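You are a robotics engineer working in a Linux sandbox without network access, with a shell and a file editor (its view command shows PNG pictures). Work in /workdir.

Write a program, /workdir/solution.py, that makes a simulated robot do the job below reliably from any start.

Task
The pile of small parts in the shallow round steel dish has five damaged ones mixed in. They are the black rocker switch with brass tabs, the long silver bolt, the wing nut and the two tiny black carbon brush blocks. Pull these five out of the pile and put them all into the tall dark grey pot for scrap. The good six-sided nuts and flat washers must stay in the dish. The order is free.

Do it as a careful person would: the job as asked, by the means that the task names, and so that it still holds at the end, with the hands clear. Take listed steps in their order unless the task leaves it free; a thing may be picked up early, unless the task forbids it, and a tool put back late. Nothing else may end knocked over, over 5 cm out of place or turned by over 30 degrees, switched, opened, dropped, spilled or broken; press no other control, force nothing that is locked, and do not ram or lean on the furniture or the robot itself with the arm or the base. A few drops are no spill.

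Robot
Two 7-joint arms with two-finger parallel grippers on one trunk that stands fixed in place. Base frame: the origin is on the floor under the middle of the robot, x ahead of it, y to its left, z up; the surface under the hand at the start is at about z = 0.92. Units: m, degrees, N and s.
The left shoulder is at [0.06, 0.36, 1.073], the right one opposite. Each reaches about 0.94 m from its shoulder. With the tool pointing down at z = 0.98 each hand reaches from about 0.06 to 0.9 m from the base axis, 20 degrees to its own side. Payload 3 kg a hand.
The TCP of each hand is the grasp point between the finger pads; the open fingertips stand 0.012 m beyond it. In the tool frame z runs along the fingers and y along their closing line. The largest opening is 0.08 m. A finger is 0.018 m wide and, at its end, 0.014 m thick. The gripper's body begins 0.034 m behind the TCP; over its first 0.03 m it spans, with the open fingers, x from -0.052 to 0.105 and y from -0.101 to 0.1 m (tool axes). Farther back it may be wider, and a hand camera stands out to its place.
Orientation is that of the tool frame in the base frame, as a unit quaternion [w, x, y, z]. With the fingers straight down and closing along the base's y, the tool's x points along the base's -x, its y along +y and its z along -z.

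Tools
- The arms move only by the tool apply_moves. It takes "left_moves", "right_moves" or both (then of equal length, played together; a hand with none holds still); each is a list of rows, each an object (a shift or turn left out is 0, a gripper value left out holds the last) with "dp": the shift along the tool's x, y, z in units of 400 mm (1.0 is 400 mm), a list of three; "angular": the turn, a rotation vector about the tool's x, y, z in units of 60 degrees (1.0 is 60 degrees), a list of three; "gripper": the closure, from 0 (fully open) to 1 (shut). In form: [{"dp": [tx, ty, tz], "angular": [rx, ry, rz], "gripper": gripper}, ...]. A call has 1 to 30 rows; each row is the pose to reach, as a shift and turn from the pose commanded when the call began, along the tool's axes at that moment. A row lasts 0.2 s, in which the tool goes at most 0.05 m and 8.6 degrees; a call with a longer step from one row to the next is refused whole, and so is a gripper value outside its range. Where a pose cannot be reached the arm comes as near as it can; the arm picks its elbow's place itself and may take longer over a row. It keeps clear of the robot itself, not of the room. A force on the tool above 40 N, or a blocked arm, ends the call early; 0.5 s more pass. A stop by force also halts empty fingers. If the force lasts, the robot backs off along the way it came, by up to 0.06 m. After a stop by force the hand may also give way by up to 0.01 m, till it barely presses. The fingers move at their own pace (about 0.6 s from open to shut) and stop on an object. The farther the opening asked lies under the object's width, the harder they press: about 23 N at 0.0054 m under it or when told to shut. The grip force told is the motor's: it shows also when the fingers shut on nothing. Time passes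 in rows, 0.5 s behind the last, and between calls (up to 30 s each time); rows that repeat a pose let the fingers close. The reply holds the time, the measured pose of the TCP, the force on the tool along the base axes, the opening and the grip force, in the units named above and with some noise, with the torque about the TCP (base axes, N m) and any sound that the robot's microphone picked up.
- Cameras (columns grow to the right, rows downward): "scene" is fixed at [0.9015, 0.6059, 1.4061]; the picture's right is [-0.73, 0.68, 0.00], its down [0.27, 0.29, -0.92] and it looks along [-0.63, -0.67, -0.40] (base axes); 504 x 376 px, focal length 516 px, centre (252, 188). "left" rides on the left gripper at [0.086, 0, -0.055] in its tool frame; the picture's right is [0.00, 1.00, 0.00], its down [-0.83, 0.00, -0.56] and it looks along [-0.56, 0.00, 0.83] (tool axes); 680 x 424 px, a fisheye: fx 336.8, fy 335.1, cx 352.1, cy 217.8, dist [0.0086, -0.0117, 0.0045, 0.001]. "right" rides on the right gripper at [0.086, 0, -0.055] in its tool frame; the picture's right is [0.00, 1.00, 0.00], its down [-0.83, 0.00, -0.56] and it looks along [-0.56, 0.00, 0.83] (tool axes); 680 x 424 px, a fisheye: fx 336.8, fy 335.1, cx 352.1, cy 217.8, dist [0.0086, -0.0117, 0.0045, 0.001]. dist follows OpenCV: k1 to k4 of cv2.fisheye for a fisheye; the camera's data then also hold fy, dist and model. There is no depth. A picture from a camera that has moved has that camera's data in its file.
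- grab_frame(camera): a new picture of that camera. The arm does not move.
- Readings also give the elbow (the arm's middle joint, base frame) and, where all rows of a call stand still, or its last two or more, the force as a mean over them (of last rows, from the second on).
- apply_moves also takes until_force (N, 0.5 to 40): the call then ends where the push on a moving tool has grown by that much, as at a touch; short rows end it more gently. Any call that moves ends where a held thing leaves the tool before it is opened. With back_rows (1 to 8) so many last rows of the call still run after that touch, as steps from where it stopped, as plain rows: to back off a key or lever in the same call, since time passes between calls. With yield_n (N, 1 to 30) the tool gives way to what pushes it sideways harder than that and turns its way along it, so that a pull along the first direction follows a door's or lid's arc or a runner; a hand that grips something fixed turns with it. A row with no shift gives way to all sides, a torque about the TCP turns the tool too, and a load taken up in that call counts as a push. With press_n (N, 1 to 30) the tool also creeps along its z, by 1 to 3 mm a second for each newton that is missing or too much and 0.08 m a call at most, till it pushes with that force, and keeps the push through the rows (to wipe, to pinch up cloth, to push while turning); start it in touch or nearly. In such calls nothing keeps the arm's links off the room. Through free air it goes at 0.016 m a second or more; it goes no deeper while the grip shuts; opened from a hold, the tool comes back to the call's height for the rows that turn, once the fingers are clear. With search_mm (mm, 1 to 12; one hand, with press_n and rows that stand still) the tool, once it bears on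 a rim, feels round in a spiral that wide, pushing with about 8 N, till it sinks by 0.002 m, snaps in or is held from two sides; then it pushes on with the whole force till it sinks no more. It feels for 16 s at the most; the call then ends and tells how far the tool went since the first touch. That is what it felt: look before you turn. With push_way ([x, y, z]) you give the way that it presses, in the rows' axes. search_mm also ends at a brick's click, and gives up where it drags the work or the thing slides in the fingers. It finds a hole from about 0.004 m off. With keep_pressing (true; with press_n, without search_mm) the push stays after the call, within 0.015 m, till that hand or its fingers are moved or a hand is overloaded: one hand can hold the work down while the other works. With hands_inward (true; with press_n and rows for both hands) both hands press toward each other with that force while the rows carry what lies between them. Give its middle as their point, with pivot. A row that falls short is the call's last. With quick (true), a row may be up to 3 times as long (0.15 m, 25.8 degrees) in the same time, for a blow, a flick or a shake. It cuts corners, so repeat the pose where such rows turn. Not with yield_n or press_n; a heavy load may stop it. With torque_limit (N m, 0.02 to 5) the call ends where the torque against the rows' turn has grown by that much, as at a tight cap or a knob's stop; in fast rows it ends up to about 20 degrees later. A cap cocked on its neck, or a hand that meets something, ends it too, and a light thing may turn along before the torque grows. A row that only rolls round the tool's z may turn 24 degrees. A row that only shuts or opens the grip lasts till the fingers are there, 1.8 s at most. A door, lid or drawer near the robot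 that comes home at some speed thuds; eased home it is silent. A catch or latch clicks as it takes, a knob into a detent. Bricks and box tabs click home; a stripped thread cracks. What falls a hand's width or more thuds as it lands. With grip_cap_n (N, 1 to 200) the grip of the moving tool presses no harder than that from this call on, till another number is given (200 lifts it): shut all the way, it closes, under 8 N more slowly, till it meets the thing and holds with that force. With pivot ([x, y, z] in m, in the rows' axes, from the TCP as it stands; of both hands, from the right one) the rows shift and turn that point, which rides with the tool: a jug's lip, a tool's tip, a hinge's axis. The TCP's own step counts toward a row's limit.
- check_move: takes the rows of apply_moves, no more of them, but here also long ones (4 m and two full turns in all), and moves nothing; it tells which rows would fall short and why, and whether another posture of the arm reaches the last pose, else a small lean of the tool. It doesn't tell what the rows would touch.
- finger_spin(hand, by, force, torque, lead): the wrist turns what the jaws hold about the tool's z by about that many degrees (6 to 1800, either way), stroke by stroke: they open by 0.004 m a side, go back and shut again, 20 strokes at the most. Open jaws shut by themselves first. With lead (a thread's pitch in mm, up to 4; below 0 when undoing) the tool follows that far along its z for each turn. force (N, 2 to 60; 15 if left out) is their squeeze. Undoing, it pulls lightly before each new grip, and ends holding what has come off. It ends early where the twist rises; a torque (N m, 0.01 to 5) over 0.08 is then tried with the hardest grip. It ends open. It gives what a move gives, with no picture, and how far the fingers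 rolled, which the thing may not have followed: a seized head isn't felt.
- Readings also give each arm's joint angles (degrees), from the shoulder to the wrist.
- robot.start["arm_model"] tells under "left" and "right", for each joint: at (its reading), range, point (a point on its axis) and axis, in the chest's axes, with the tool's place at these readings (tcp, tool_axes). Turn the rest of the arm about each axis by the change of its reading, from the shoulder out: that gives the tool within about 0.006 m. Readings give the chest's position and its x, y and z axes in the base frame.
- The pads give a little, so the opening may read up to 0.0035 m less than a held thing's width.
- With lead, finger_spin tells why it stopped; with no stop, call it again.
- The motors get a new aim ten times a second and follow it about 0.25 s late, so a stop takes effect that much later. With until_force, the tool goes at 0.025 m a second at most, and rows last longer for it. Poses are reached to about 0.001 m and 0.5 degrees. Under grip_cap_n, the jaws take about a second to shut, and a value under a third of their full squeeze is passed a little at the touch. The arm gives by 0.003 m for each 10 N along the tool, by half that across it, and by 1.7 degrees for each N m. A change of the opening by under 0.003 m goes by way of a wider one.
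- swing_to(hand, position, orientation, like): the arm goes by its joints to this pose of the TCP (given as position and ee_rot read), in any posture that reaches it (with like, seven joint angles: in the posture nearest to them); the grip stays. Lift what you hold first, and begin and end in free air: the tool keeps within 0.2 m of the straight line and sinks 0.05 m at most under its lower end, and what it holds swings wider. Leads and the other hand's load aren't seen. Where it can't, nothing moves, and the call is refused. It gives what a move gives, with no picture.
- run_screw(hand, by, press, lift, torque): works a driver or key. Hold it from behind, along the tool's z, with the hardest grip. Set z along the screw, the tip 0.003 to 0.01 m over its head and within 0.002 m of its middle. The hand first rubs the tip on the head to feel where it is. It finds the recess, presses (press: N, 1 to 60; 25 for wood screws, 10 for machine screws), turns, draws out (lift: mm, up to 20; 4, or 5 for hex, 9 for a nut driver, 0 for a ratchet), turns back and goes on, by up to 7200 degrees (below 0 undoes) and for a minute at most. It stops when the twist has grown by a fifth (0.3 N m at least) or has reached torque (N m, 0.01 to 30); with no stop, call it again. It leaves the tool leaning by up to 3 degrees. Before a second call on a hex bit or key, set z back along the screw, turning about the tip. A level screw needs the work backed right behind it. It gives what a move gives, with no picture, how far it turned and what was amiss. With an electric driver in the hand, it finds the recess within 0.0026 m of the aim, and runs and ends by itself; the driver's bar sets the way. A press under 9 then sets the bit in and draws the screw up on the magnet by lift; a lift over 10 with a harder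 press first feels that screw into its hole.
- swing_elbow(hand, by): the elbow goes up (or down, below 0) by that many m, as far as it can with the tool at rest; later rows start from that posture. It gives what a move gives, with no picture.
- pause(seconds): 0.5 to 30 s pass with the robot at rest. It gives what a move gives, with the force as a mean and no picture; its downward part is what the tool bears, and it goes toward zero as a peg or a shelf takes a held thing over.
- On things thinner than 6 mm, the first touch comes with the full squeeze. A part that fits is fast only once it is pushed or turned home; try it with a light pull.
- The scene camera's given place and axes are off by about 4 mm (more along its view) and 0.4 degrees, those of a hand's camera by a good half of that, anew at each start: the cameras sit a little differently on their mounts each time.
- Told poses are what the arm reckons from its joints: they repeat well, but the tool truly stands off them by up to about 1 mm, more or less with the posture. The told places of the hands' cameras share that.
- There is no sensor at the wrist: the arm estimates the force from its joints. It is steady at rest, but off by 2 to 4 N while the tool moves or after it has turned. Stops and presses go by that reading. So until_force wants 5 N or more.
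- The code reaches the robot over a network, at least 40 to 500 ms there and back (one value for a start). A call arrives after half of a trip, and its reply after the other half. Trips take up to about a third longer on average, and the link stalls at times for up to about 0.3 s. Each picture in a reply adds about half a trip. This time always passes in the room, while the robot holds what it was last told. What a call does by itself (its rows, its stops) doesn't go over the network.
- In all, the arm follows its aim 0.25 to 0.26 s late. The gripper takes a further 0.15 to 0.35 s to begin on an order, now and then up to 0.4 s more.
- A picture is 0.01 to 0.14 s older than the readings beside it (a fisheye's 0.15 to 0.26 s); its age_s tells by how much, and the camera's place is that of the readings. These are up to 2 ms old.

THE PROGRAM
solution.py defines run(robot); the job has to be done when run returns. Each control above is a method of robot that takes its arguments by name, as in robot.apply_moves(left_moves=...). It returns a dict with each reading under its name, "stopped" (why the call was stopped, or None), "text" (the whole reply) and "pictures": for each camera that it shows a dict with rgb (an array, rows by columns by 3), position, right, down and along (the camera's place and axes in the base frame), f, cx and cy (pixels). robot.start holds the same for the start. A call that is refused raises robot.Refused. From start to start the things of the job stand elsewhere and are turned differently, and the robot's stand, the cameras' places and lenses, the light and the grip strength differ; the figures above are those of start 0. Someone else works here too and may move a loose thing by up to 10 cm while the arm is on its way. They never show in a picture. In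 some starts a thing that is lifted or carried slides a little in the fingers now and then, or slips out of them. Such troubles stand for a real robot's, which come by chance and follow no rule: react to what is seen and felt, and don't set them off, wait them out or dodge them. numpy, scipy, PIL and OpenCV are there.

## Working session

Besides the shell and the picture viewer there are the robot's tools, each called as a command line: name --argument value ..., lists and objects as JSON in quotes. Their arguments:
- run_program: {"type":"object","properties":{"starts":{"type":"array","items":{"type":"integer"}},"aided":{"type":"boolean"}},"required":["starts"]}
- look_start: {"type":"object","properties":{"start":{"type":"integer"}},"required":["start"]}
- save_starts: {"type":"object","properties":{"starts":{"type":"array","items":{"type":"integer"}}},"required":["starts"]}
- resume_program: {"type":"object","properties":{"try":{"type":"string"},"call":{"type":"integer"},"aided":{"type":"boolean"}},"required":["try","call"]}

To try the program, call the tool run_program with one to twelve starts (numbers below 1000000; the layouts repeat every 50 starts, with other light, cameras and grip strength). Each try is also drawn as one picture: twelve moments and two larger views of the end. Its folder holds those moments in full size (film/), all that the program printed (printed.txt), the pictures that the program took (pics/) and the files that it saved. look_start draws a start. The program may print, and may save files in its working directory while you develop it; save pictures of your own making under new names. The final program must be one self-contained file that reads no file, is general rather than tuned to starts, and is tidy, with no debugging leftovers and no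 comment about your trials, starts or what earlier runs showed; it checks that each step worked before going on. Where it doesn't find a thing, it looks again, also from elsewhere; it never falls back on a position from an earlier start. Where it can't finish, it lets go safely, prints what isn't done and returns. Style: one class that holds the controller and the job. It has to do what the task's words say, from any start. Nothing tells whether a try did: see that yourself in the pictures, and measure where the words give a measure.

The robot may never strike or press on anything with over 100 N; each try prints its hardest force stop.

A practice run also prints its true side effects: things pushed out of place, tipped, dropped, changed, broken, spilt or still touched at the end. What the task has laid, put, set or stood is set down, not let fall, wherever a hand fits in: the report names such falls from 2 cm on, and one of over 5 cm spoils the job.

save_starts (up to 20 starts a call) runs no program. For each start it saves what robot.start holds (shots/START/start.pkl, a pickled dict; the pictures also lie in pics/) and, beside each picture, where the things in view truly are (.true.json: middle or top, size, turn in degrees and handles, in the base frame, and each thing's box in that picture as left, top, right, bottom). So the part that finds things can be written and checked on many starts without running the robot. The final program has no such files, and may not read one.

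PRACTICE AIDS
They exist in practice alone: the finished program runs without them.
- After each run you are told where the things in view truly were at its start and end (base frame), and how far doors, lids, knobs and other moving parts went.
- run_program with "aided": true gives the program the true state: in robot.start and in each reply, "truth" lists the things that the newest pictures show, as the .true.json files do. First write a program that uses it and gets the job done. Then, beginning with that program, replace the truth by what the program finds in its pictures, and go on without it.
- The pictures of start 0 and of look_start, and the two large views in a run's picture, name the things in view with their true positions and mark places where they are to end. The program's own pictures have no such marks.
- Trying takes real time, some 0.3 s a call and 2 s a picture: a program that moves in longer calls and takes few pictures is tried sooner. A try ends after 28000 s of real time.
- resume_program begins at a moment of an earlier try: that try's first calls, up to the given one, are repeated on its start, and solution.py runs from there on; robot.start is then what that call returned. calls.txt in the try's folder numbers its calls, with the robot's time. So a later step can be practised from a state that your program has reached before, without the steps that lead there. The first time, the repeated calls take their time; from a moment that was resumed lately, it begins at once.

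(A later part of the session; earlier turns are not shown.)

```bash
cd /workdir; ls; wc -l src/*; cat mkdev.sh; cat src/a_head.py
```

```text
M.pkl
__pycache__
base.py
bench
cal.py
cal005.pkl
cal006.pkl
cam.py
collect.py
data
dev.py
dims.json
ev.py
eye.py
feat.pkl
fitdim.py
found.pkl
layouts.npy
m1.py
m2.py
mk.py
mkdev.sh
models.pkl
ov.py
pics
plan.py
pv.py
ring.py
runs
shots
show.py
solution.py
src
src_v1
src_v2
start0
t1.py
t10.py
t11.py
t12.py
t13.py
t14.py
t15.py
t16.py
t2.py
t3.py
t4.py
t5.py
t6.py
t7.py
t8.py
t9.py
tl.py
truth.py
v
work.py
  203 src/a_head.py
  390 src/b_eye.py
  259 src/c_plan.py
  404 src/d_job.py
  163 src/e_dev.py
    2 src/e_run.py
 1421 total
#!/bin/bash
# usage: mkdev.sh "cfg" | mkdev.sh final
cd /workdir
cat src/a_head.py src/b_eye.py src/c_plan.py src/d_job.py src/e_run.py > work.py
if [ "$1" = final ]; then cp work.py solution.py; else
(cat src/a_head.py src/b_eye.py src/c_plan.py src/d_job.py; sed "s/__CFG__/$1/" src/e_dev.py) > solution.py; fi
python3 -m py_compile solution.py && wc -l solution.py
"""Picks the five damaged parts out of the steel dish and puts them into the scrap pot.

The hand camera views the dish from six sides and solid models of the parts are fitted to these
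pictures. The safest grip among the neighbours is searched for, the part is taken with guarded moves
and let go deep in the pot. Everything is looked at anew before the next part.
Lengths are in millimetres and angles in degrees, in the base frame.
"""
import itertools
from collections import Counter
from types import SimpleNamespace

import cv2
import numpy as np
from scipy.optimize import least_squares
from scipy.spatial import ConvexHull
from scipy.spatial.transform import Rotation

F = np.float32

# The bench, the dish and the pot. Each vessel shows as circles, given by radius and height.
BENCH, FLOOR, DISH_RIM, POT_FLOOR, POT_RIM = 920.0, 934.0, 961.5, 924.0, 1015.0
FLOOR_RADIUS, WALL_SLOPE, DISH_RADIUS, POT_BORE, POT_RADIUS = 62.0, 0.33, 75.0, 42.0, 48.0
CIRCLES = {'dish': [(63.3, FLOOR), (74.5, 961.0)], 'pot': [(47.4, 1013.0), (44.5, 1013.0)]}
WALLS = {'dish': [(58.0, BENCH), (72.5, DISH_RIM)], 'pot': [(45.0, BENCH), (45.0, POT_RIM)]}

# The robot.
DOWN = np.diag([-1.0, 1.0, -1.0])
SIDES = {'left': 1, 'right': -1}
TIP, HALF_FINGER, FINGER_END, PALM = 12.3, 9.0, 14.5, 46.0
FIRST_FINGER_ROW = 305
TRAVEL = 1040.0
TOUCH, PRESS = 9, 5
SLANTED = 25.0
CRAMPED, HOPELESS, DETOUR = 0.9, 3.5, 0.5
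DRAG, SLIDE = 12.0, 42.0

# The parts: how many are scrap, how many poses are tried, and the fit that is sure or just worth a try.
PLAIN, BLACK, BRASS, RED, THREAD = range(5)
SCRAP = Counter({'switch': 1, 'brush': 2, 'bolt': 1, 'wing nut': 1})
GOOD, HEAVY = ('nut', 'washer'), ('bolt', 'wing nut')
SEEDS = {'switch': 25000, 'brush': 25000, 'bolt': 30000, 'wing nut': 40000, 'nut': 8000, 'washer': 4000}
SURE = {'switch': 0.2, 'brush': 0.22, 'bolt': 0.26, 'wing nut': 0.3, 'nut': 0.38, 'washer': 0.38}
LEAST = {'switch': 0.1, 'brush': 0.08, 'bolt': 0.13, 'wing nut': 0.16, 'nut': 0.24, 'washer': 0.22}


def unit(vector):
    return vector / np.linalg.norm(vector, axis=-1, keepdims=True)


def apart(a, b):
    """Level distance between points."""
    return np.hypot(a[..., 0] - b[..., 0], a[..., 1] - b[..., 1])


def changed(thing, **fields):
    return SimpleNamespace(**{**vars(thing), **fields})


def ramp(value, low, high):
    return np.clip((value - low) / (high - low), 0, 1)


def blur(image, sigma):
    return cv2.GaussianBlur(image, (0, 0), sigma)


def box(x, y, z):
    return np.array(list(itertools.product(x, y, z)), float)


def turned(profile, sides):
    """Points of a body of revolution; the profile lists radius and height."""
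    angles = np.arange(sides) * 2 * np.pi / sides
    return np.array([[r * np.cos(a), r * np.sin(a), z] for r, z in profile for a in angles])


# ---- Solid models of the parts ----

def shapes():
    """Each part as a list of painted convex solids."""
    def brush(length, cap):
        bends = np.array([[2.3, 0, length], [3.8, 0, cap[2] - 0.3], [6.5, 0, cap[2] + 1.2]])
        wire = 0.6 * np.vstack([np.eye(3), -np.eye(3)])
        return [(BLACK, box([-3.9, 3.9], [-3, 3], [0, length])),
                (BRASS, box([-1.7, 1.7], [-1.9, 1.9], [-1.5, 1.5]) + cap),
                *[(PLAIN, np.vstack([bends[i] + wire, bends[i + 1] + wire])) for i in (0, 1)]]

    def ring(foot, top, sides, bore, height):
        return [(PLAIN, turned([(foot, 0), (top, height)], sides)),
                (PLAIN, turned([(bore, -0.2), (bore, height + 0.2)], 16))]

    leaf = turned([(0.55, 0), (0.9, 0.25), (1, 0.55), (0.8, 0.85), (0.35, 1)], 8) * [3.6, 1.8, 18]
    wing = Rotation.from_euler('y', 42, degrees=True).apply(leaf) + [5.5, 0, 4]
    return {
        'switch': [(BLACK, box([-16, 16], [-8.7, 8.7], [0, 13.3])),
                   (BRASS, box([-27, -15], [-3, 3], [9.1, 10])), (BRASS, box([15, 27], [-3, 3], [9.1, 10])),
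                   (RED, np.vstack([box([-5.7], [-8, -12], [2, 11]), box([5.6], [-8, -13.7], [2, 11])]))],
        'long brush': brush(10, [8, 0, 13.2]),
        'short brush': brush(5.6, [8.4, 0, 13]),
        'bolt': [(PLAIN, turned([(9.8, 0), (9.8, 6.2)], 6)), (THREAD, turned([(4.7, 6), (4.7, 57)], 16))],
        'wing nut': ring(7.9, 6.3, 16, 3.6, 8) + [(PLAIN, wing), (PLAIN, wing * [-1, 1, 1])],
        'nut': ring(9.7, 9.7, 6, 4.2, 7.7),
        'washer': ring(11.8, 11.8, 24, 6.1, 1.6),
    }


def sample_solid(hull, paint, rng):
    """Edge points (place, direction, both normals, length, paint) and face points (place, normal, paint)."""
    edges, skin = [], []
    for face, (triangle, neighbours) in enumerate(zip(hull.simplices, hull.neighbors)):
        normal, vertex = hull.equations[face, :3], hull.points[triangle]
        area = np.linalg.norm(np.cross(vertex[1] - vertex[0], vertex[2] - vertex[0])) / 2
        for share in rng.dirichlet([1, 1, 1], int(area / 2 + rng.random())):
            skin.append([*share @ vertex, *normal, paint])
        for k, other in enumerate(neighbours):
            start, line, beyond = vertex[k - 1], vertex[k - 2] - vertex[k - 1], hull.equations[other, :3]
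            if other > face and normal @ beyond < 0.999:
                length = np.linalg.norm(line)
                count = int(length / 1.5) + 1
                for share in (np.arange(count) + 0.5) / count:
                    edges.append([*(start + share * line), *line / length, *normal, *beyond, length / count, paint])
    return np.array(edges, F), np.array(skin, F).reshape(-1, 7)


def pinch_sites(skin, planes, mass, size):
    """Places where a solid has two opposite faces: middle, direction, width and how poor a grip they give."""
    rate = -skin[:, 3:6] @ planes[:, :3].T
    depth = np.where(rate > 0.01, -(skin[:, :3] @ planes[:, :3].T + planes[:, 3]) / rate.clip(0.01), np.inf)
    width, far = depth.min(1), planes[depth.argmin(1), :3]
    middle = skin[:, :3] - skin[:, 3:6] * width[:, None] / 2
    facing = -(far * skin[:, 3:6]).sum(1)
    flaw = size / 3000 * np.linalg.norm(middle - mass, axis=1) + 2 * (1 - facing) + 0.25 * (skin[:, 6] == BRASS)
    sites = np.column_stack([middle, unit(skin[:, 3:6] - far), width, flaw])
    return sites[(facing > 0.88) & (width > 2) & (width < 25)]


def view_index(way):
    """Numbers the directions from which a model can be seen."""
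    return (way * 4 + 4.5).astype(int) @ [81, 9, 1]


def appearance(edges, skin, planes):
    """For every direction of view: short strokes along the visible edges, and visible points with their paint."""
    def pick(weight, count):
        total = np.cumsum(weight)
        return np.searchsorted(total, (np.arange(count) * 0.618034 % 1 + 1e-6) * total[-1])

    points = np.vstack([edges[:, :3], skin[:, :3]])
    heights = [points @ plane[:, :3].T + plane[:, 3] + 0.1 for plane in planes]
    paints = [paint for paint in np.unique(skin[:, 6]) if paint != PLAIN]
    one, two = edges[:, 6:9], edges[:, 9:12]
    outline, patches, coats = np.zeros((729, 96, 2, 3), F), np.zeros((729, 36, 3), F), np.zeros((729, 36), int)
    for index, cell in enumerate(itertools.product(range(-4, 5), repeat=3)):
        if not 3.1 < np.linalg.norm(cell) < 4.9:
            continue
        way = unit(np.array(cell) + [0.01, 0.02, 0.03]).astype(F)
        shown = np.ones(len(points), bool)
        for plane, height in zip(planes, heights):
            rate = plane[:, :3] @ way
            reach = -height / rate
            shown &= reach[:, rate > 0].min(1) < np.maximum(reach[:, rate < 0].max(1), 0)
        weight = np.where((one @ way) * (two @ way) < 0, 1, 0.6 * ((one * two).sum(1) < 0.6))
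        length = edges[:, 12] * np.linalg.norm(np.cross(edges[:, 3:6], way), axis=1)
        chosen = edges[pick(weight * shown[:len(edges)] * length, 96)]
        # A polished shank shows by its glint, which is narrower than the shank.
        chosen[::2, :2] *= np.where((chosen[::2, 13:] == THREAD) & (np.abs(chosen[::2, 5:6]) > 0.9), 0.55, 1)
        outline[index] = np.stack([chosen[:, :3], chosen[:, :3] + chosen[:, 3:6]], 1)
        if paints:
            weight = shown[len(edges):] * (skin[:, 3:6] @ way).clip(0) * (skin[:, 6] != PLAIN)
            for paint in paints:
                weight[skin[:, 6] == paint] /= weight[skin[:, 6] == paint].sum() + 1
            chosen = skin[pick(weight, 36)]
            patches[index], coats[index] = chosen[:, :3], chosen[:, 6]
    return dict(outline=outline, patches=patches if paints else None, coats=coats)


def build_model(name, solids, rng):
    """All that is needed to recognise a part and to grip it, about the middle of its bounding box."""
    corners = np.vstack([points for _, points in solids])
    middle = (corners.min(0) + corners.max(0)) / 2
    whole = ConvexHull(corners - middle)
    hulls = [ConvexHull(points - middle) for _, points in solids]
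    planes = [np.unique(hull.equations.round(3), axis=0).astype(F) for hull in hulls]
    mass = np.average([hull.points.mean(0) for hull in hulls], 0, [hull.volume for hull in hulls])
    edges, skins = zip(*(sample_solid(hull, paint, rng) for hull, (paint, _) in zip(hulls, solids)))
    size = np.linalg.norm(whole.points, axis=1).max()
    sites = [pinch_sites(skin, plane, mass, size) for skin, plane, hull, (paint, _) in zip(skins, planes, hulls, solids)
             if hull.volume > 25 and paint != RED]
    edges, skin = np.vstack(edges), rng.permutation(np.vstack(skins))[:600]
    rests = Rotation.concatenate([Rotation.align_vectors([[0, 0, -1]], [plane[:3]])[0]
                                  for triangle, plane in zip(whole.simplices, whole.equations)
                                  if np.linalg.solve((whole.points[triangle] - mass).T, plane[:3]).min() > -1e-6])
    lean = rng.normal(size=(6000, 3)) * [1, 1, 0] * rng.choice([0, 0, 0.15, 0.5], (6000, 1))
    turns = (Rotation.from_rotvec(rng.uniform(0, 2 * np.pi, (6000, 1)) * [0, 0, 1]) * Rotation.from_rotvec(lean)
             * rests[rng.integers(len(rests), size=6000)])
    feet = np.vstack([whole.points[whole.vertices], skin[:20, :3]]).astype(F)
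    return SimpleNamespace(
        kind='brush' if 'brush' in name else name, solids=[hull.points for hull in hulls], planes=planes, edges=edges,
        brass=[hull.points.mean(0) for hull, (paint, _) in zip(hulls, solids) if paint == BRASS],
        skin=skin[:, :3], sites=rng.permutation(np.vstack(sites)).astype(F), feet=feet, rests=rests,
        turns=turns.as_matrix().astype(F), size=size, **appearance(edges, skin, planes))
```

```bash
cd /workdir; cat src/b_eye.py
```

```text
# ---- Pictures ----

def camera(picture, mount):
    """Place and axes of the camera, corrected by the shift and turn of its mount."""
    axes = np.array([picture['right'], picture['down'], picture['along']], float)
    origin = np.array(picture['position']) * 1000 + mount[:3] @ axes
    return origin, Rotation.from_rotvec(mount[3:]).as_matrix() @ axes


def top_down(picture, mount, centre, half, cell):
    """The picture redrawn on the level plane through centre, and where it shows that plane."""
    origin, axes = camera(picture, mount)
    steps = np.arange(-half, half, cell, dtype=F)
    x, y = np.meshgrid(centre[0] + steps, centre[1] + steps, indexing='ij')
    ray = (np.stack([x, y, np.full_like(x, centre[2])], -1) - origin) @ axes.T
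    side = np.hypot(ray[..., 0], ray[..., 1]) + 1e-9
    angle = np.arctan2(side, ray[..., 2])
    bent = angle * np.polyval([*picture['dist'][::-1], 1], angle ** 2) / side
    u = (picture['f'] * bent * ray[..., 0] + picture['cx']).astype(F)
    v = (picture['fy'] * bent * ray[..., 1] + picture['cy']).astype(F)
    seen = (u > 2) & (u < picture['rgb'].shape[1] - 3) & (v > 2) & (v < FIRST_FINGER_ROW)
    return cv2.remap(picture['rgb'].astype(F), u, v, cv2.INTER_CUBIC, borderMode=cv2.BORDER_REPLICATE), seen


def calibrate(pictures, dish):
    """The mount for which the wood grain around the dish lies at the same place in all pictures."""
    half, patch, slack = 190, 20, 10
    far = patch + slack
    grains, pairs, spots = [], [], []
    for picture in pictures:
        image, seen = top_down(picture, np.zeros(6), [*dish, BENCH], half, 1.0)
        grey = np.log(image.mean(-1).clip(0) + 10)
        wood = cv2.circle(seen.astype(np.uint8), (half, half), 85, 0, -1)
        grains.append((blur(grey, 1) - blur(grey, 5), cv2.erode(wood, np.ones((2 * patch + 1,) * 2))))
    for (i, (a, in_a)), (j, (b, in_b)) in itertools.combinations(enumerate(grains), 2):
        for r, c in itertools.product(range(far, 2 * half - far, patch), repeat=2):
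            if not (in_a[r, c] and in_b[r, c]):
                continue
            fit = cv2.matchTemplate(b[r - far:r + far + 1, c - far:c + far + 1],
                                    a[r - patch:r + patch + 1, c - patch:c + patch + 1], cv2.TM_CCOEFF_NORMED)
            y, x = np.unravel_index(fit.argmax(), fit.shape)
            if fit[y, x] < 0.5 or not (0 < y < 2 * slack and 0 < x < 2 * slack):
                continue
            before, after = fit[[y - 1, y], [x, x - 1]], fit[[y + 1, y], [x, x + 1]]
            sharpness = 2 * fit[y, x] - before - after
            if sharpness.min() > 0.02:
                spot = np.array([r, c]) - half + dish
                pairs.append((i, j))
                spots.append([[*spot, BENCH], [*(spot + [y, x] + (after - before) / 2 / sharpness - slack), BENCH]])
    if len(pairs) < 20:
        return np.zeros(6)
    origin, axes = (np.array(a)[np.array(pairs)] for a in zip(*(camera(p, np.zeros(6)) for p in pictures)))
    rays = np.einsum('nkij,nkj->nki', axes, np.array(spots) - origin)

    def misfit(mount):
        start = origin + mount[:3] @ axes
        way = np.einsum('nki,nkij->nkj', rays @ Rotation.from_rotvec(mount[3:]).as_matrix(), axes)
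        hit = start[..., :2] + way[..., :2] * (BENCH - start[..., 2:]) / way[..., 2:]
        gap = (hit[:, 0] - hit[:, 1]).ravel() / 0.4
        return np.r_[np.sign(gap) * np.sqrt(np.log1p(gap ** 2 / 2) / 2), mount[:3] / 2.5, mount[3:] / 0.004]

    return least_squares(misfit, np.zeros(6), x_scale=[1, 1, 1, 0.005, 0.005, 0.005]).x


def make_view(picture, mount, centre, half, cell):
    """A top-down picture with its edges (complex: strength and doubled direction) and its likeness to each paint."""
    image, seen = top_down(picture, mount, centre, half, cell)
    soft = blur(image, 1.1)
    tensor = (((cv2.Sobel(soft, -1, 0, 1) + 1j * cv2.Sobel(soft, -1, 1, 0)) / 8) ** 2).mean(-1)
    steep = np.sqrt(np.abs(tensor))
    across = np.sqrt(tensor) / (steep + 1e-6)
    rows, columns = np.indices(steep.shape, F)
    crest = seen.copy()
    for step in (across, -across):
        crest &= steep >= cv2.remap(steep, columns + step.imag, rows + step.real, cv2.INTER_LINEAR)
    sharp = (steep - 0.7 * blur(steep, 4)).clip(0)
    edge = -crest.astype(F) * sharp / (sharp + 1.6) * across ** 2
    r, g, b = np.moveaxis(blur(image, 0.7).clip(0), -1, 0)
    yellow = (g - b) / (g + 25)
    backdrop = cv2.medianBlur((yellow * 200 + 100).clip(0, 255).astype(np.uint8), 51) / 200 - 0.5
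    brass, red = ramp(yellow - backdrop, 0.1, 0.28), ramp((r - g) / (r + 25), 0.25, 0.45)
    black = ramp((r + g + b) / 3, 150, 80) * (1 - brass) * (1 - red)
    texture = blur(np.abs(image.mean(-1) - blur(image.mean(-1), 1.5)), 2.5)
    thread = ramp(texture / max(np.percentile(texture * seen, 95), 7), 0.125, 0.58)
    paint = np.stack([0 * r, black, brass, red, thread], -1) * seen[..., None]
    view = SimpleNamespace(origin=camera(picture, mount)[0].astype(F), corner=np.subtract(centre[:2], half).astype(F),
                           level=centre[2], cell=cell, edge=edge.astype(np.complex64), paint=paint.astype(F), seen=seen,
                           clutter=np.abs(edge) ** 3)
    spread(view)
    return view


def spread(view):
    """Smears the edges and paints out, once widely and once narrowly, so that near misses score too."""
    view.maps = []
    for sigma in (3.5, 1.2):
        edge = blur(view.edge.view(F).reshape(*view.edge.shape, 2), sigma) * F(2.5 * sigma)
        paint = np.stack([blur(view.paint[..., k], sigma * 0.7) for k in range(5)], -1)
        view.maps.append((edge.view(np.complex64).ravel(), paint.ravel()))


def pixels(view, points):
    grow = (view.origin[2] - F(view.level)) / F(view.cell) / np.maximum(view.origin[2] - points[..., 2], F(5))
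    shift = (view.origin[:2] - view.corner) / F(view.cell)
    return (points[..., 0] - view.origin[0]) * grow + shift[0], (points[..., 1] - view.origin[1]) * grow + shift[1]


def flat_index(view, u, v):
    size = len(view.edge)
    return (u + F(0.5)).astype(np.int32).clip(0, size - 1) * size + (v + F(0.5)).astype(np.int32).clip(0, size - 1)


def find_vessel(name, pictures, mount, near, reach):
    """The middle of the dish or pot within reach of a place, and how well the worst picture bears it out."""
    rim = turned(CIRCLES[name], 60).astype(F)
    radial = -unit(rim[:, :2]).view(np.complex64).ravel().conj() ** 2
    best = np.array([*near[:2], 0], F)
    for cell, step, span in ((1.5, 3, reach), (0.6, 0.6, 5)):
        ticks = np.arange(-span, span + step / 2, step)
        spots = best + box(ticks, ticks, [0]).astype(F)
        fits, shares = np.zeros((2, len(pictures), len(spots)))
        for i, picture in enumerate(pictures):
            view = make_view(picture, mount, best + [0, 0, rim[:, 2].mean()], span + 100, cell)
            index = flat_index(view, *pixels(view, spots[:, None] + rim))
            fits[i], shares[i] = (view.maps[1][0][index] * radial).real.mean(1), view.seen.ravel()[index].mean(1)
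        total = fits.sum(0) / shares.sum(0).clip(0.5)
        best = spots[total.argmax()]
    middle = np.average(spots[:, :2], 0, (total - 0.85 * total.max()).clip(0) + 1e-9)
    return middle, (fits / shares.clip(0.5))[:, total.argmax()].min()


# ---- Fitting the models to the pictures ----

def seen_from(view, turn, place):
    return view_index(np.einsum('ni,nij->nj', unit(view.origin - place), turn))


def match(model, turn, place, views, level, count):
    """How well each pose of the model agrees with the edges and paints in the views, as far as they show it."""
    turn, place = turn.astype(F), place.astype(F)
    back = turn.transpose(0, 2, 1).copy()
    total, in_sight = np.zeros((2, len(place)), F)
    for view in views:
        edge, paint = view.maps[level]
        side = seen_from(view, turn, place)
        u, v = pixels(view, model.outline[side, :count].reshape(len(place), -1, 3) @ back + place[:, None])
        du, dv = u[:, 1::2] - u[:, ::2], v[:, 1::2] - v[:, ::2]
        index = flat_index(view, u[:, ::2], v[:, ::2])
        found, shown = edge[index], view.seen.ravel()[index].mean(1, dtype=F)
        total += ((found.real * (du * du - dv * dv) + found.imag * 2 * du * dv) / (du * du + dv * dv + F(1e-6))).mean(1)
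        in_sight += shown
        if model.patches is not None:
            index = flat_index(view, *pixels(view, model.patches[side, :count // 2] @ back + place[:, None]))
            total += 0.5 * (paint[index * 5 + model.coats[side, :count // 2]].mean(1) - 0.8 * shown)
    return (total + 0.03 * (in_sight - len(views))) / in_sight.clip(len(views) / 2.5)


def ground(points, site):
    """Height of the ground under the points; a site is a level circle, and the one in the dish has a wall."""
    wall = (apart(points, site.centre) - FLOOR_RADIUS) / WALL_SLOPE * (site.level == FLOOR)
    return site.level + np.clip(wall, 0, DISH_RIM - FLOOR)


def lay_down(model, spots, site, rng):
    """Random poses in which the part could have come to rest over these spots."""
    turn = model.turns[rng.integers(len(model.turns), size=len(spots))]
    feet = model.feet[::len(model.feet) // 20 + 1] @ turn.transpose(0, 2, 1).copy()
    height = (ground(feet[..., :2] + spots[:, None].astype(F), site) - feet[..., 2]).max(1)
    return turn, np.column_stack([spots, height + rng.choice([0, 0, 0, 2.5], len(spots))]).astype(F)


def shake(model, turn, place, copies, step, rng):
    """Each pose itself, followed by copies of it that are shifted and turned at random."""
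    kick = rng.normal(size=(len(place), copies, 6)) * step * (rng.random((len(place), copies, 6)) < 0.7)
    kick[:, 0] = 0
    kick = kick.reshape(-1, 6)
    return (Rotation.from_rotvec(kick[:, 3:] * 1.6 / model.size).as_matrix() @ turn.repeat(copies, 0),
            place.repeat(copies, 0) + kick[:, :3])


def align(model, turn, place, views, count, spreads, free=np.ones(6)):
    """Slides every pose onto the nearest edges in the views by damped least squares."""
    turn, place = turn.astype(F), place.astype(F)
    probes = np.arange(-3, 4, dtype=F)[:, None, None]
    for sigma in spreads:
        offsets = probes * F(0.7 * sigma)
        normal = np.zeros((len(place), 7, 7), F)
        for view in views:
            strokes = model.outline[seen_from(view, turn, place), :count].reshape(len(place), -1, 3)
            arm = strokes @ turn.transpose(0, 2, 1).copy()
            u, v = pixels(view, arm + place[:, None])
            du, dv = u[:, 1::2] - u[:, ::2], v[:, 1::2] - v[:, ::2]
            length = np.sqrt(du * du + dv * dv) + F(1e-6)
            nu, nv = -dv / length, du / length
            found = view.maps[1][0][flat_index(view, u[:, ::2] + offsets * nu, v[:, ::2] + offsets * nv)]
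            weight = (found.real * (nv * nv - nu * nu) - found.imag * (2 * nu * nv)).clip(0) ** 2
            weight *= np.exp(-probes ** 2 / 6)
            total = weight.sum(0) + F(1e-6)
            gap = (weight * offsets).sum(0) / total * F(view.cell)
            away = arm[:, ::2] + place[:, None] - view.origin
            nz = -(nu * away[..., 0] + nv * away[..., 1]) / away[..., 2]
            x, y, z = np.moveaxis(arm[:, ::2] / F(model.size / 2), -1, 0)
            rows = np.stack([nu, nv, nz, y * nz - z * nv, z * nu - x * nz, x * nv - y * nu, gap], 1)
            rows *= np.sqrt(total / (total + F(0.25)))[:, None]
            normal += rows @ rows.transpose(0, 2, 1) / (count * len(views))
        step = 1.4 * np.linalg.solve(normal[:, :6, :6] * np.outer(free, free) + 0.002 * np.eye(6),
                                     normal[:, :6, 6:] * free[:, None])[..., 0]
        turn = (Rotation.from_rotvec(step[:, 3:] / (model.size / 2)).as_matrix() @ turn).astype(F)
        place = (place + step[:, :3]).astype(F)
    return turn, place, match(model, turn, place, views, 1, count)


def best_apart(turn, place, score, count, crowd):
    """The best poses, but no more than crowd of them on any one spot."""
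    order = np.argsort(-score)[:count * 30]
    room, kept = np.full(len(order), crowd), []
    for i, spot in enumerate(place[order]):
        if room[i] > 0 and len(kept) < count:
            kept.append(order[i])
            room -= np.abs(place[order, :2] - spot[:2]).max(1) < 5
    return turn[kept], place[kept]


def search(model, views, site, earlier, rng):
    """Likely poses of the model on a site, from a coarse random search and from the parts seen earlier."""
    count, pool = SEEDS[model.kind], []
    spots = site.centre + site.radius * np.sqrt(rng.random((count, 1))) * unit(rng.normal(size=(count, 2)))
    for keep, crowd in ((200, 8), (50, 4), (250, 32)):
        for chunk in np.array_split(spots, count // 2000 + 1):
            turn, place = lay_down(model, chunk, site, rng)
            score = match(model, turn, place, views[::2], 0, 20)
            good = np.argsort(-score)[:len(chunk) // 6]
            turn, place = turn[good], place[good]
            pool.append((turn, place, score[good] + match(model, turn, place, views[1::2], 0, 28)))
        turn, place = best_apart(*map(np.concatenate, zip(*pool)), keep, crowd)
        spots = place[rng.integers(len(place), size=count), :2] + rng.normal(size=(count, 2)) * (1.5 + model.size / 12)
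    for step in (2, 1.5, 1):
        turn, place = shake(model, turn, place, 10, step, rng)
        best = match(model, turn, place, views, 0, 24).reshape(-1, 10).argmax(1) + np.arange(0, len(place), 10)
        turn, place = turn[best], place[best]
    turn, place = best_apart(*align(model, turn, place, views, 32, [4, 4, 3, 3, 2]), 40, 5)
    turn, place = best_apart(*align(model, turn, place, views, 64, [3, 2, 2, 1.5]), 12, 1)
    for part in earlier:
        if part.model is model:
            turn, place = np.vstack([turn, part.turn[None]]), np.vstack([place, part.place])
    turn, place = shake(model, turn, place, 8, 1.5, rng)
    turn, place = best_apart(*align(model, turn, place, views, 48, [3, 3, 2, 2, 1.5]), 14, 2)
    poses = zip(*align(model, turn, place, views, 96, [1.5, 1.5, 1, 1, 1]))
    return [SimpleNamespace(kind=model.kind, model=model, turn=t, place=p, score=s) for t, p, s in poses]


def placed(part, points):
    return points @ part.turn.T + part.place


def implausible(part, site):
    """How much speaks against a pose that floats, is sunk in, or has a nut or washer standing high."""
    feet = placed(part, part.model.feet)
    gap = (feet[:, 2] - np.minimum(ground(feet, site), ground(part.place, site) + 4)).min()
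    height = feet[:, 2].max() - site.level
    return 0.03 * max(0, -gap - 2) + 0.012 * max(0, gap - 3) + 0.008 * max(0, height - 10) * (part.kind in GOOD)


def overlaps(a, b):
    distance = np.linalg.norm(a.place - b.place)
    if distance > a.model.size + b.model.size:
        return False
    deep = 0.2 if 'washer' in (a.kind, b.kind) else 1.0
    for one, two in ((a, b), (b, a)):
        local = (placed(two, two.model.skin[:200]) - one.place) @ one.turn
        depth = -np.min([(local @ plane[:, :3].T + plane[:, 3]).max(-1) for plane in one.model.planes], 0)
        if (depth > deep).mean() > 0.08:
            return True
    return distance < 3.5 and a.kind == b.kind


def settle(part, views, site):
    """Lays a part that nearly rests on one of its faces onto that face, if the views agree."""
    downs = part.model.rests.inv().apply([0, 0, -1]) @ part.turn.T
    down = downs[downs[:, 2].argmin()]
    if down[2] < -np.cos(np.radians(14)):
        turn = Rotation.align_vectors([[0, 0, -1]], [down])[0].as_matrix() @ part.turn
        (turn,), (place,), (score,) = align(part.model, turn[None], part.place[None], views, 96,
                                            [2, 1.5, 1.5, 1, 1, 1], np.array([1, 1, 1, 0, 0, 1]))
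        feet = part.model.feet @ turn.T + place
        if score > part.score - 0.025 and abs((feet[:, 2] - ground(feet, site)).min()) < 1.5:
            part.turn, part.place = turn, place


def hide_behind(view, name, middle, keep_inside=False):
    """Takes the dish or the pot out of a view, with all that it hides."""
    ground_plan = np.moveaxis(np.indices(view.seen.shape), 0, -1) * view.cell + view.corner
    heights = np.linspace(view.level, WALLS[name][1][1], 8)
    radii = np.interp(heights, *np.transpose(WALLS[name])[::-1])
    beyond = [apart(ground_plan + (view.origin[:2] - ground_plan) * (z - view.level) / (view.origin[2] - view.level), middle)
              - radius for z, radius in zip(heights, radii)]
    hidden = (np.min(beyond, 0) < 4) & ~(keep_inside & (np.max(beyond, 0) < -4))
    view.seen[hidden], view.edge[hidden], view.paint[hidden] = False, 0, 0
    spread(view)


def erase_dish(view, dish):
    """Takes the circles of the dish out of a view."""
    rows, columns = np.indices(view.edge.shape)
    for radius, height in CIRCLES['dish']:
        (u, v), (beside, _) = (pixels(view, np.array([dish[0] + step, dish[1], height])) for step in (0, 1))
        offset = (rows - u + 1j * (columns - v) + 1e-6) / (beside - u)
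        band = np.abs(np.abs(offset) - radius + 0.4) < 2.1
        along = (view.edge * np.conj(offset) ** 2).real < -0.6 * np.abs(view.edge * offset ** 2)
        view.edge[band & along] = 0
        view.paint[band, THREAD] *= 0.4
    spread(view)


def drawn(view, part, points):
    return np.stack(pixels(view, placed(part, points))[::-1], -1).round().astype(np.int32)


def distance_from(view, part):
    """How far each pixel of a view is from the part's silhouette."""
    outside = np.ones(view.edge.shape, np.uint8)
    for solid in part.model.solids:
        cv2.fillConvexPoly(outside, cv2.convexHull(drawn(view, part, solid)), 0)
    return cv2.distanceTransform(outside, cv2.DIST_L2, 3) * view.cell


def lacks_brass(part, views):
    """Whether no brass shows where the part has some, so that the fit may be any other black thing."""
    seen = shown = 0
    for view, point in itertools.product(views, part.model.brass):
        index = flat_index(view, *pixels(view, placed(part, point)))
        seen, shown = seen + view.seen.ravel()[index], shown + view.maps[1][1][index * 5 + BRASS]
    return bool(part.model.brass) and shown < 0.3 * max(seen, 2)


def crowded(part, views):
    """Whether there are so many edges around the part that the fit may be a piece of some larger thing."""
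    around = np.concatenate([view.clutter[view.seen & (np.abs(distance_from(view, part) - 7) < 4.5)] for view in views])
    return around.sum() > 0.023 * len(around)


def erase_part(view, part):
    """Takes what a part explains out of a view."""
    point, end = np.moveaxis(part.model.outline[seen_from(view, part.turn[None], part.place[None])[0]], 1, 0)
    stroke = (end - point) * part.model.size / 14
    lines = np.zeros(view.edge.shape, np.uint8)
    cv2.polylines(lines, drawn(view, part, np.stack([point - stroke, point + stroke], 1)), False, 1, 4)
    body = distance_from(view, part) < 1
    view.edge[lines > 0] = 0
    view.edge[body] *= 0.6
    view.paint[body, THREAD] *= 0.6
    if part.kind in ('switch', 'brush'):
        view.paint[body, BRASS:RED + 1] *= 0.2
    spread(view)


def find_parts(models, views, site, expected, earlier, rng):
    """Explains the views part by part, the clearest first; a faint fit is only taken for a part that is expected.

    The certainty of each part found runs from 0 for the faintest fit to 1 and more for a sure one.
    """
    found = []

    def wanted(kind, limit):
        return kind in GOOD or sum(part.kind == kind for part in found) < limit[kind]

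    for bar, limit in ((SURE, SCRAP), (LEAST, expected)):
        pool = [part for model in models if wanted(model.kind, limit)
                for part in search(model, views, site, earlier, rng)]
        for part in pool:
            part.in_dish = site.level == FLOOR and apart(part.place, site.centre) < DISH_RADIUS - 5
            part.doubt = implausible(part, site) + (not part.in_dish and lacks_brass(part, views))
        while True:
            pool = [part for part in pool if part.score - part.doubt > bar[part.kind] and wanted(part.kind, limit)
                    and not any(overlaps(part, other) for other in found)]
            if not pool:
                break
            pool.sort(key=lambda part: part.score - part.doubt - SURE[part.kind] + (part.kind == 'switch'))
            best = pool.pop()
            settle(best, views, site)
            best.certainty = (best.score - best.doubt - LEAST[best.kind]) / (SURE[best.kind] - LEAST[best.kind])
            best.crowded = crowded(best, views)
            found.append(best)
            for view in views:
                erase_part(view, best)
            for part in pool:
                part.score = match(part.model, part.turn[None], part.place[None], views, 1, 96)[0]
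    return found
```

```bash
cd /workdir; cat src/c_plan.py
```

```text
# ---- Planning grips ----

def tool_axes(angles):
    """The tool's axes as columns, for yaw, pitch and roll counted from fingers straight down."""
    return Rotation.from_euler('ZYX', angles, degrees=True).as_matrix() @ DOWN


def shoulder(hand):
    return np.array([60, 360 * SIDES[hand], 1073.0])


def in_workspace(points):
    """Whether points lie over the free part of the bench that the hands can reach."""
    return ((points > [230, -390]) & (points < [800, 620])).all(-1)


def bearing(hand, point):
    x, y = np.subtract(point[:2], shoulder(hand)[:2])
    return np.degrees(np.arctan2(y, x))


def easy_yaw(hand, point):
    """The yaw at which the last wrist joint is in the middle of its range."""
    return bearing(hand, point) - 50 * SIDES[hand]


def spare_reach(hand, tcp, axes):
    """By how much the wrist could be farther from the shoulder."""
    return 795 - np.linalg.norm(tcp - 215 * axes[..., 2] - shoulder(hand), axis=-1)


def clear_height(angles):
    """The height of the TCP at which the hand, leaning as it does, passes over the pot."""
    return TRAVEL + 120 * (tool_axes(angles)[:2, 2] ** 2).sum()


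def finger_thickness(height):
    return FINGER_END + (height - 27).clip(0, 9) * 0.95 + (height - 36).clip(0, 9) * 0.4


def hand_gap(x, y, height, opening):
    """Distance of points, given across the tool and by their height over the fingertips, from the whole hand."""
    fingers = [np.abs(x) - HALF_FINGER, np.abs(y) - opening / 2 - finger_thickness(height), -height]
    palm = [np.abs(x) - 11 - height / 4, np.abs(y) - 106, PALM - 3 - height]
    camera_arm = [np.abs(x - 29) - 87, np.abs(y) - 22, PALM + 5 - height]
    return np.min([np.max(block, 0) for block in (fingers, palm, camera_arm)], 0)


def ground_gap(points, scene):
    """Distance of points from the dish's floor and wall, or else from the bench and the dish's outer side."""
    z = points[..., 2]
    outward = apart(points, scene.dish) - FLOOR_RADIUS - WALL_SLOPE * (z - FLOOR)
    floor, wall = (FLOOR, -outward) if scene.part.in_dish else (BENCH, outward - 5)
    return np.minimum(z - floor - 0.5, np.maximum(wall, z - DISH_RIM - 1))


def relief(part):
    """The edge points of a part that a finger can meet from above: place, normal of the flatter face, paint."""
    edges = part.model.edges
    one, two = edges[:, 6:9] @ part.turn.T, edges[:, 9:12] @ part.turn.T
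    points = np.column_stack([placed(part, edges[:, :3]), np.where(one[:, 2:] > two[:, 2:], one, two), edges[:, 13]])
    points = points[points[:, 5] > -0.3]
    points = points[np.argsort(-points[:, 2])]
    return points[np.unique((points[:, :3] // 1.5).astype(int), axis=0, return_index=True)[1]].astype(F)


def surroundings(part, bench):
    """All that a grip on the part, or a touch on it, has to reckon with."""
    own, sites = relief(part), part.model.sites.copy()
    others = np.vstack([relief(other) for other in bench.others] + [own[own[:, 6] == RED]])
    others = np.vstack([others[apart(others, part.place) < part.model.size + 35], np.zeros(7)])
    sites[:, :3], sites[:, 3:6] = placed(part, sites[:, :3]), sites[:, 3:6] @ part.turn.T
    sites = sites[np.argsort(np.abs(sites[:, 5]).clip(0.6), kind='stable')[:200]]
    rims = turned([(DISH_RADIUS - 2, DISH_RIM)], 90) + [*bench.dish, 0]
    wall = turned([(POT_RADIUS + 2, z) for z in np.linspace(BENCH + 5, POT_RIM, 5)], 40) + [*bench.pot, 0]
    rims = np.vstack([rims, wall[apart(wall, part.place) < 170]])
    return SimpleNamespace(part=part, own=own, others=others, sites=sites, rims=rims, dish=bench.dish,
                           hand=bench.hand, tried=bench.tried)


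def risk(gap, scale):
    """Is 1 where a gap just closes, fades as it widens and grows steadily where things overlap."""
    return np.where(gap > 0, np.exp(-gap.clip(0) / scale), 1 - gap / scale)


def hand_poses(rows):
    """Unpacks rows that hold the point midway between the fingertips, yaw, pitch, roll, the opening, and the slant
    of the way down along the closing line, by which a finger can follow the wall of the dish."""
    axes = tool_axes(rows[:, 3:6])
    ways = (axes * [1, 1, -1]).transpose(2, 0, 1)
    frames = np.concatenate([ways, -(ways * rows[:, :3]).sum(-1, keepdims=True)], -1).astype(F)
    return SimpleNamespace(tips=rows[:, :3], angles=rows[:, 3:6], axes=axes, frames=frames,
                           half=rows[:, 6:7].astype(F) / 2, slant=rows[:, 7:].astype(F))


def local(poses, points):
    """The points by their x and y across the tool and by their height over the fingertips, for each pose."""
    return poses.frames @ np.vstack([points[:, :3].T, np.ones(len(points))]).astype(F)


def landing_risk(x, beside, height):
    """The risk that a finger comes down on any of some points, which lie that far beside its way."""
    return risk(np.maximum(np.maximum(np.abs(x) - HALF_FINGER, beside), 1.5 - 2 * height).min(1) - 0.4, 0.9)


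def rate_poses(poses, scene, shut):
    """The risk that the arm falls short, or that the hand meets anything but the part as it goes down and shuts."""
    tips, axes, half, slant = poses.tips, poses.axes, poses.half, poses.slant
    x, y, height = local(poses, scene.others)
    drift = slant * height.clip(0, SLANTED) / 2
    across = np.abs(y - drift)
    terms = {'others': landing_risk(x, np.maximum(across - half - finger_thickness(height), shut - across) - np.abs(drift), height)}

    # A finger may just graze the dish; the rest of the hand keeps off the rims and the bench.
    corners = box([-HALF_FINGER, HALF_FINGER], [-1, 1], [0]) * np.hstack([half * 0 + 1, half + FINGER_END, half])[:, None]
    corners = tips[:, None] + corners @ axes.transpose(0, 2, 1)
    at_rim = corners + (axes[:, None, :, 1] * slant[:, None] - axes[:, None, :, 2]) * (DISH_RIM - corners[..., 2:]).clip(0, SLANTED)
    gaps = [ground_gap(corners, scene) + 0.9, ground_gap(at_rim, scene)]
    terms['ground'] = risk(np.hstack(gaps).min(1), 0.5)
    body = np.vstack([box([-20, 20], [-103, 103], [-PALM]), box([-55, 112], [-19, 19], [-PALM - 8])])
    x, y, height = local(poses, scene.rims)
    gaps = [hand_gap(x, y - slant * height.clip(0, SLANTED) / 2, height, 2 * half).min(1) - 1,
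            (body @ axes[:, 2].T).min(0) + tips[:, 2] - BENCH - 22]
    terms['rims'] = risk(np.min(gaps, 0), 0.9)

    # Upright poses within easy reach come first, and none that has been tried already.
    yaw = poses.angles[:, 0]
    twist = np.abs((yaw - easy_yaw(scene.hand, scene.part.place) + 180) % 360 - 180)
    terms['lean'] = 0.12 * ((poses.angles[:, 1:] / 25) ** 2).sum(1) + 0.1 * np.abs(slant[:, 0])
    terms['arm'] = 0.0002 * twist + risk(145 - twist, 3) + risk(spare_reach(scene.hand, tips - TIP * axes[..., 2], axes), 4)
    terms['tried'] = sum(0.6 * np.exp(-((tips - old[:3]) ** 2).sum(1) / 16 - 6 * np.sin(np.radians(yaw - old[3])) ** 2)
                         for old in scene.tried) + 0 * yaw
    return terms


def rate_grips(rows, scene):
    """The risk of each grip, with the least and the greatest width that the fingers may meet."""
    poses = hand_poses(rows)
    half, closing = poses.half, poses.frames[1, :, :3]

    # The pads have to cover two opposite faces and meet them squarely.
    x, y, height = local(poses, scene.sites)
    covered = np.minimum(HALF_FINGER - np.abs(x), np.minimum(height, 22 - height))
    hold = 1.3 * risk(covered, 1.3) + 5 * (1 - np.abs(closing @ scene.sites[:, 3:6].T)) + scene.sites[:, 7]
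    width = scene.sites[hold.argmin(1), 6]
    terms = {'hold': hold.min(1)}

    # The fingers have to pass the part itself; they may glance off steep faces.
    x, y, height = local(poses, scene.own)
    passing = y - poses.slant * height.clip(0, SLANTED)
    glancing = 6 * (closing @ scene.own[:, 3:6].T * np.sign(passing) - 0.5).clip(0)
    terms['entry'] = landing_risk(x, np.maximum(half - np.abs(passing) + glancing, np.abs(passing) - half - FINGER_END), height)

    # The part should lie midway between them, and go into the pot together with them.
    between = (np.abs(x) < HALF_FINGER + 1.2) & (height > -1.2)
    low, high = np.where(between, y, 50).min(1), np.where(between, y, -50).max(1)
    span = np.maximum(high - low, width)
    terms['fit'] = risk(rows[:, 6] - span - 1.2, 0.7) + 0.09 * (span - width) + 0.002 * (rows[:, 6] - width)
    terms['push'] = 0.025 * (np.maximum(high, -low) - half[:, 0]).clip(0) + 0.004 * np.abs(high + low)
    terms['bulk'] = risk(72 - np.maximum(y.max(1), half[:, 0] + 18) - np.maximum(-y.min(1), half[:, 0] + 18), 3)
    terms.update(rate_poses(poses, scene, width[:, None] / 2))
    return sum(terms.values()), width, span


def rate_drags(rows, scene, way):
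    """The risk of each pose for setting the fingertips on top of the part and drawing it along the way."""
    poses = hand_poses(rows)
    x, y, height = local(poses, scene.own)
    covered = np.minimum(HALF_FINGER - np.abs(x), FINGER_END - np.abs(y))
    contact = 0.6 * risk(covered, 2) + 0.5 * np.abs(height) + 0.015 * apart(scene.own, scene.part.place)
    terms = {'contact': contact.min(1) + 0.5 * np.where(covered > -1, height, 0).max(1).clip(0) + rows[:, 6]}
    terms.update(rate_poses(poses, scene, poses.half))
    ends = rate_poses(hand_poses(rows + np.pad(way, (0, 5))), scene, poses.half)
    terms['end'] = ends['ground'] + ends['rims'] + ends['arm']
    return sum(terms.values())


def least_risky(rate, rows, rng):
    """Improves the best of these rows, spread over all yaws, by random steps and returns the winner."""
    cost = rate(rows)
    for keep, tries, steps in ((72, 8, [1.5] * 10), (24, 16, [1] * 10), (6, 48, [0.7, 0.7, 0.5, 0.4, 0.3, 0.2, 0.2])):
        order = np.argsort(cost)
        sector = rows[order, 3] % 360 // 30
        crowding = np.log(np.tril(sector[:, None] == sector).sum(1))
        rows = rows[order[np.argsort(cost[order] + 0.02 * keep * crowding)[:keep]]]
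        for step in steps:
            kick = rng.normal(size=(keep, tries, 9)) * step * (rng.random((keep, tries, 9)) < 0.4)
            kick[:, 0] = 0
            shift, pads = kick[..., :3] * [1.5, 1, 1], kick[..., 3:5]
            shift[..., 1] += pads.mean(-1)
            shift = shift @ tool_axes(rows[:, 3:6]).transpose(0, 2, 1)
            trials = rows[:, None] + np.dstack([shift, kick[..., 5:8] * 4, np.diff(pads), kick[..., 8] * 0.1])
            trials[..., 4:] = trials[..., 4:].clip([-40, -35, 0, -0.4], [40, 35, 50, 0.4])
            costs = rate(trials.reshape(-1, 8)).reshape(keep, tries)
            rows, cost = trials[np.arange(keep), costs.argmin(1)], costs.min(1)
    return rows[cost.argmin()]


def plan_grip(part, bench, rng, count=3000):
    """The grip of least risk on a part."""
    scene = surroundings(part, bench)
    seeds = scene.sites[rng.integers(len(scene.sites), size=count)]
    x, y, z = (seeds[:, 3:6] * rng.choice([-1, 1], (count, 1))).T
    angles = np.column_stack([np.degrees(np.arctan2(-x, y)) + rng.normal(0, 5, count),
                              rng.normal(0, 15, count) * rng.integers(2, size=count),
                              np.degrees(np.arcsin(z.clip(-0.6, 0.6))) * rng.uniform(0.4, 1, count)])
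    tips = seeds[:, :3] + np.einsum('nij,nj->ni', tool_axes(angles), rng.uniform([-8, -3, 1.5], [8, 3, 8], (count, 3)))
    rows = np.column_stack([tips, angles, seeds[:, 6] + rng.uniform(3, 9, count), rng.choice([-0.3, 0, 0, 0.3], count)])
    row = least_risky(lambda rows: rate_grips(rows, scene)[0], rows, rng)
    (cost,), (width,), (span,) = rate_grips(row[None], scene)
    return SimpleNamespace(action='fetch', part=part, row=row, cost=cost, width=width, span=span)


def plan_drag(part, bench, rng, count=3000):
    """How the shut fingers can draw a cramped part to a place nearby where it gives a good grip.

    The bolt is drawn partly along its length, since it does not follow a stroke straight across it.
    """
    scene, ways = surroundings(part, bench), turned([(DRAG, 0)], 12)
    costs = np.array([plan_grip(changed(part, place=part.place + way), bench, rng).cost for way in ways])
    crosswise = (part.kind == 'bolt') * ramp(np.abs(ways @ part.turn[:, 2]) / DRAG, 0.45, 0.1)
    best = np.argmin(costs + 0.4 * crosswise + rng.uniform(0, 0.15, len(ways)))
    way = ways[best]
    angles = np.column_stack([rng.uniform(-180, 180, count), rng.normal(0, [10, 4], (count, 2))])
    tops = scene.own[np.argsort(-scene.own[:, 2])[rng.integers(len(scene.own) // 2, size=count)], :3]
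    tips = tops + np.einsum('nij,nj->ni', tool_axes(angles), rng.uniform(-1, 1, (count, 3)) * [HALF_FINGER, FINGER_END, 0])
    row = least_risky(lambda rows: rate_drags(rows, scene, way), np.hstack([tips, angles, np.zeros((count, 2))]), rng)
    cost = DETOUR + costs[best] + rate_drags(row[None], scene, way)[0]
    return SimpleNamespace(action='drag', part=part, row=row, cost=cost, way=way)


def plan_slide(part, bench, rng):
    """How the pot, held by its wall, can be slid away from a part without getting far from where it stood."""
    ways = turned([(SLIDE, 0)], 12) - [*bench.slid, 0]
    costs = [plan_grip(part, changed(bench, pot=place), rng).cost + risk(apart(place, bench.dish) - DISH_RADIUS - POT_RADIUS, 3)
             if apart(place, part.place) > apart(bench.pot, part.place) + 10 else np.inf for place in bench.pot + ways[:, :2]]
    angles = [easy_yaw(bench.hand, bench.pot), 0, 0]
    wall = [*bench.pot, POT_RIM - 15] - SIDES[bench.hand] * tool_axes(angles)[:, 1] * (POT_BORE + POT_RADIUS) / 2
    return SimpleNamespace(action='slide', part=part, row=np.r_[wall, angles, 26, 0], cost=DETOUR + min(costs),
                           way=ways[np.argmin(costs)])


def plan_release(load, opening, axes):
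    """Where the TCP goes, from the middle of the pot's mouth, to be as deep as fingers and load safely fit.

    The load is given as points in the tool frame.
    """
    heights = np.arange(0, PALM + 1)
    fingers = np.array([[x, side * (opening / 2 + thickness), TIP - height] for x in (-HALF_FINGER, HALF_FINGER)
                        for side in (-1, 1) for height, thickness in zip(heights, finger_thickness(heights))])
    points = (np.vstack([load, fingers]) @ axes.T).astype(F)
    deepest = min(PALM - TIP - 4 - 60 * np.hypot(*axes[:2, 2]), POT_RIM - BENCH - 30 + points[:, 2].min())
    for depth in np.arange(deepest, -TIP, -1):
        middle, radius = cv2.minEnclosingCircle(points[points[:, 2] < depth + 2, :2])
        if radius < POT_BORE - 4.5:
            break
    return np.array([-middle[0], -middle[1], -depth])
```

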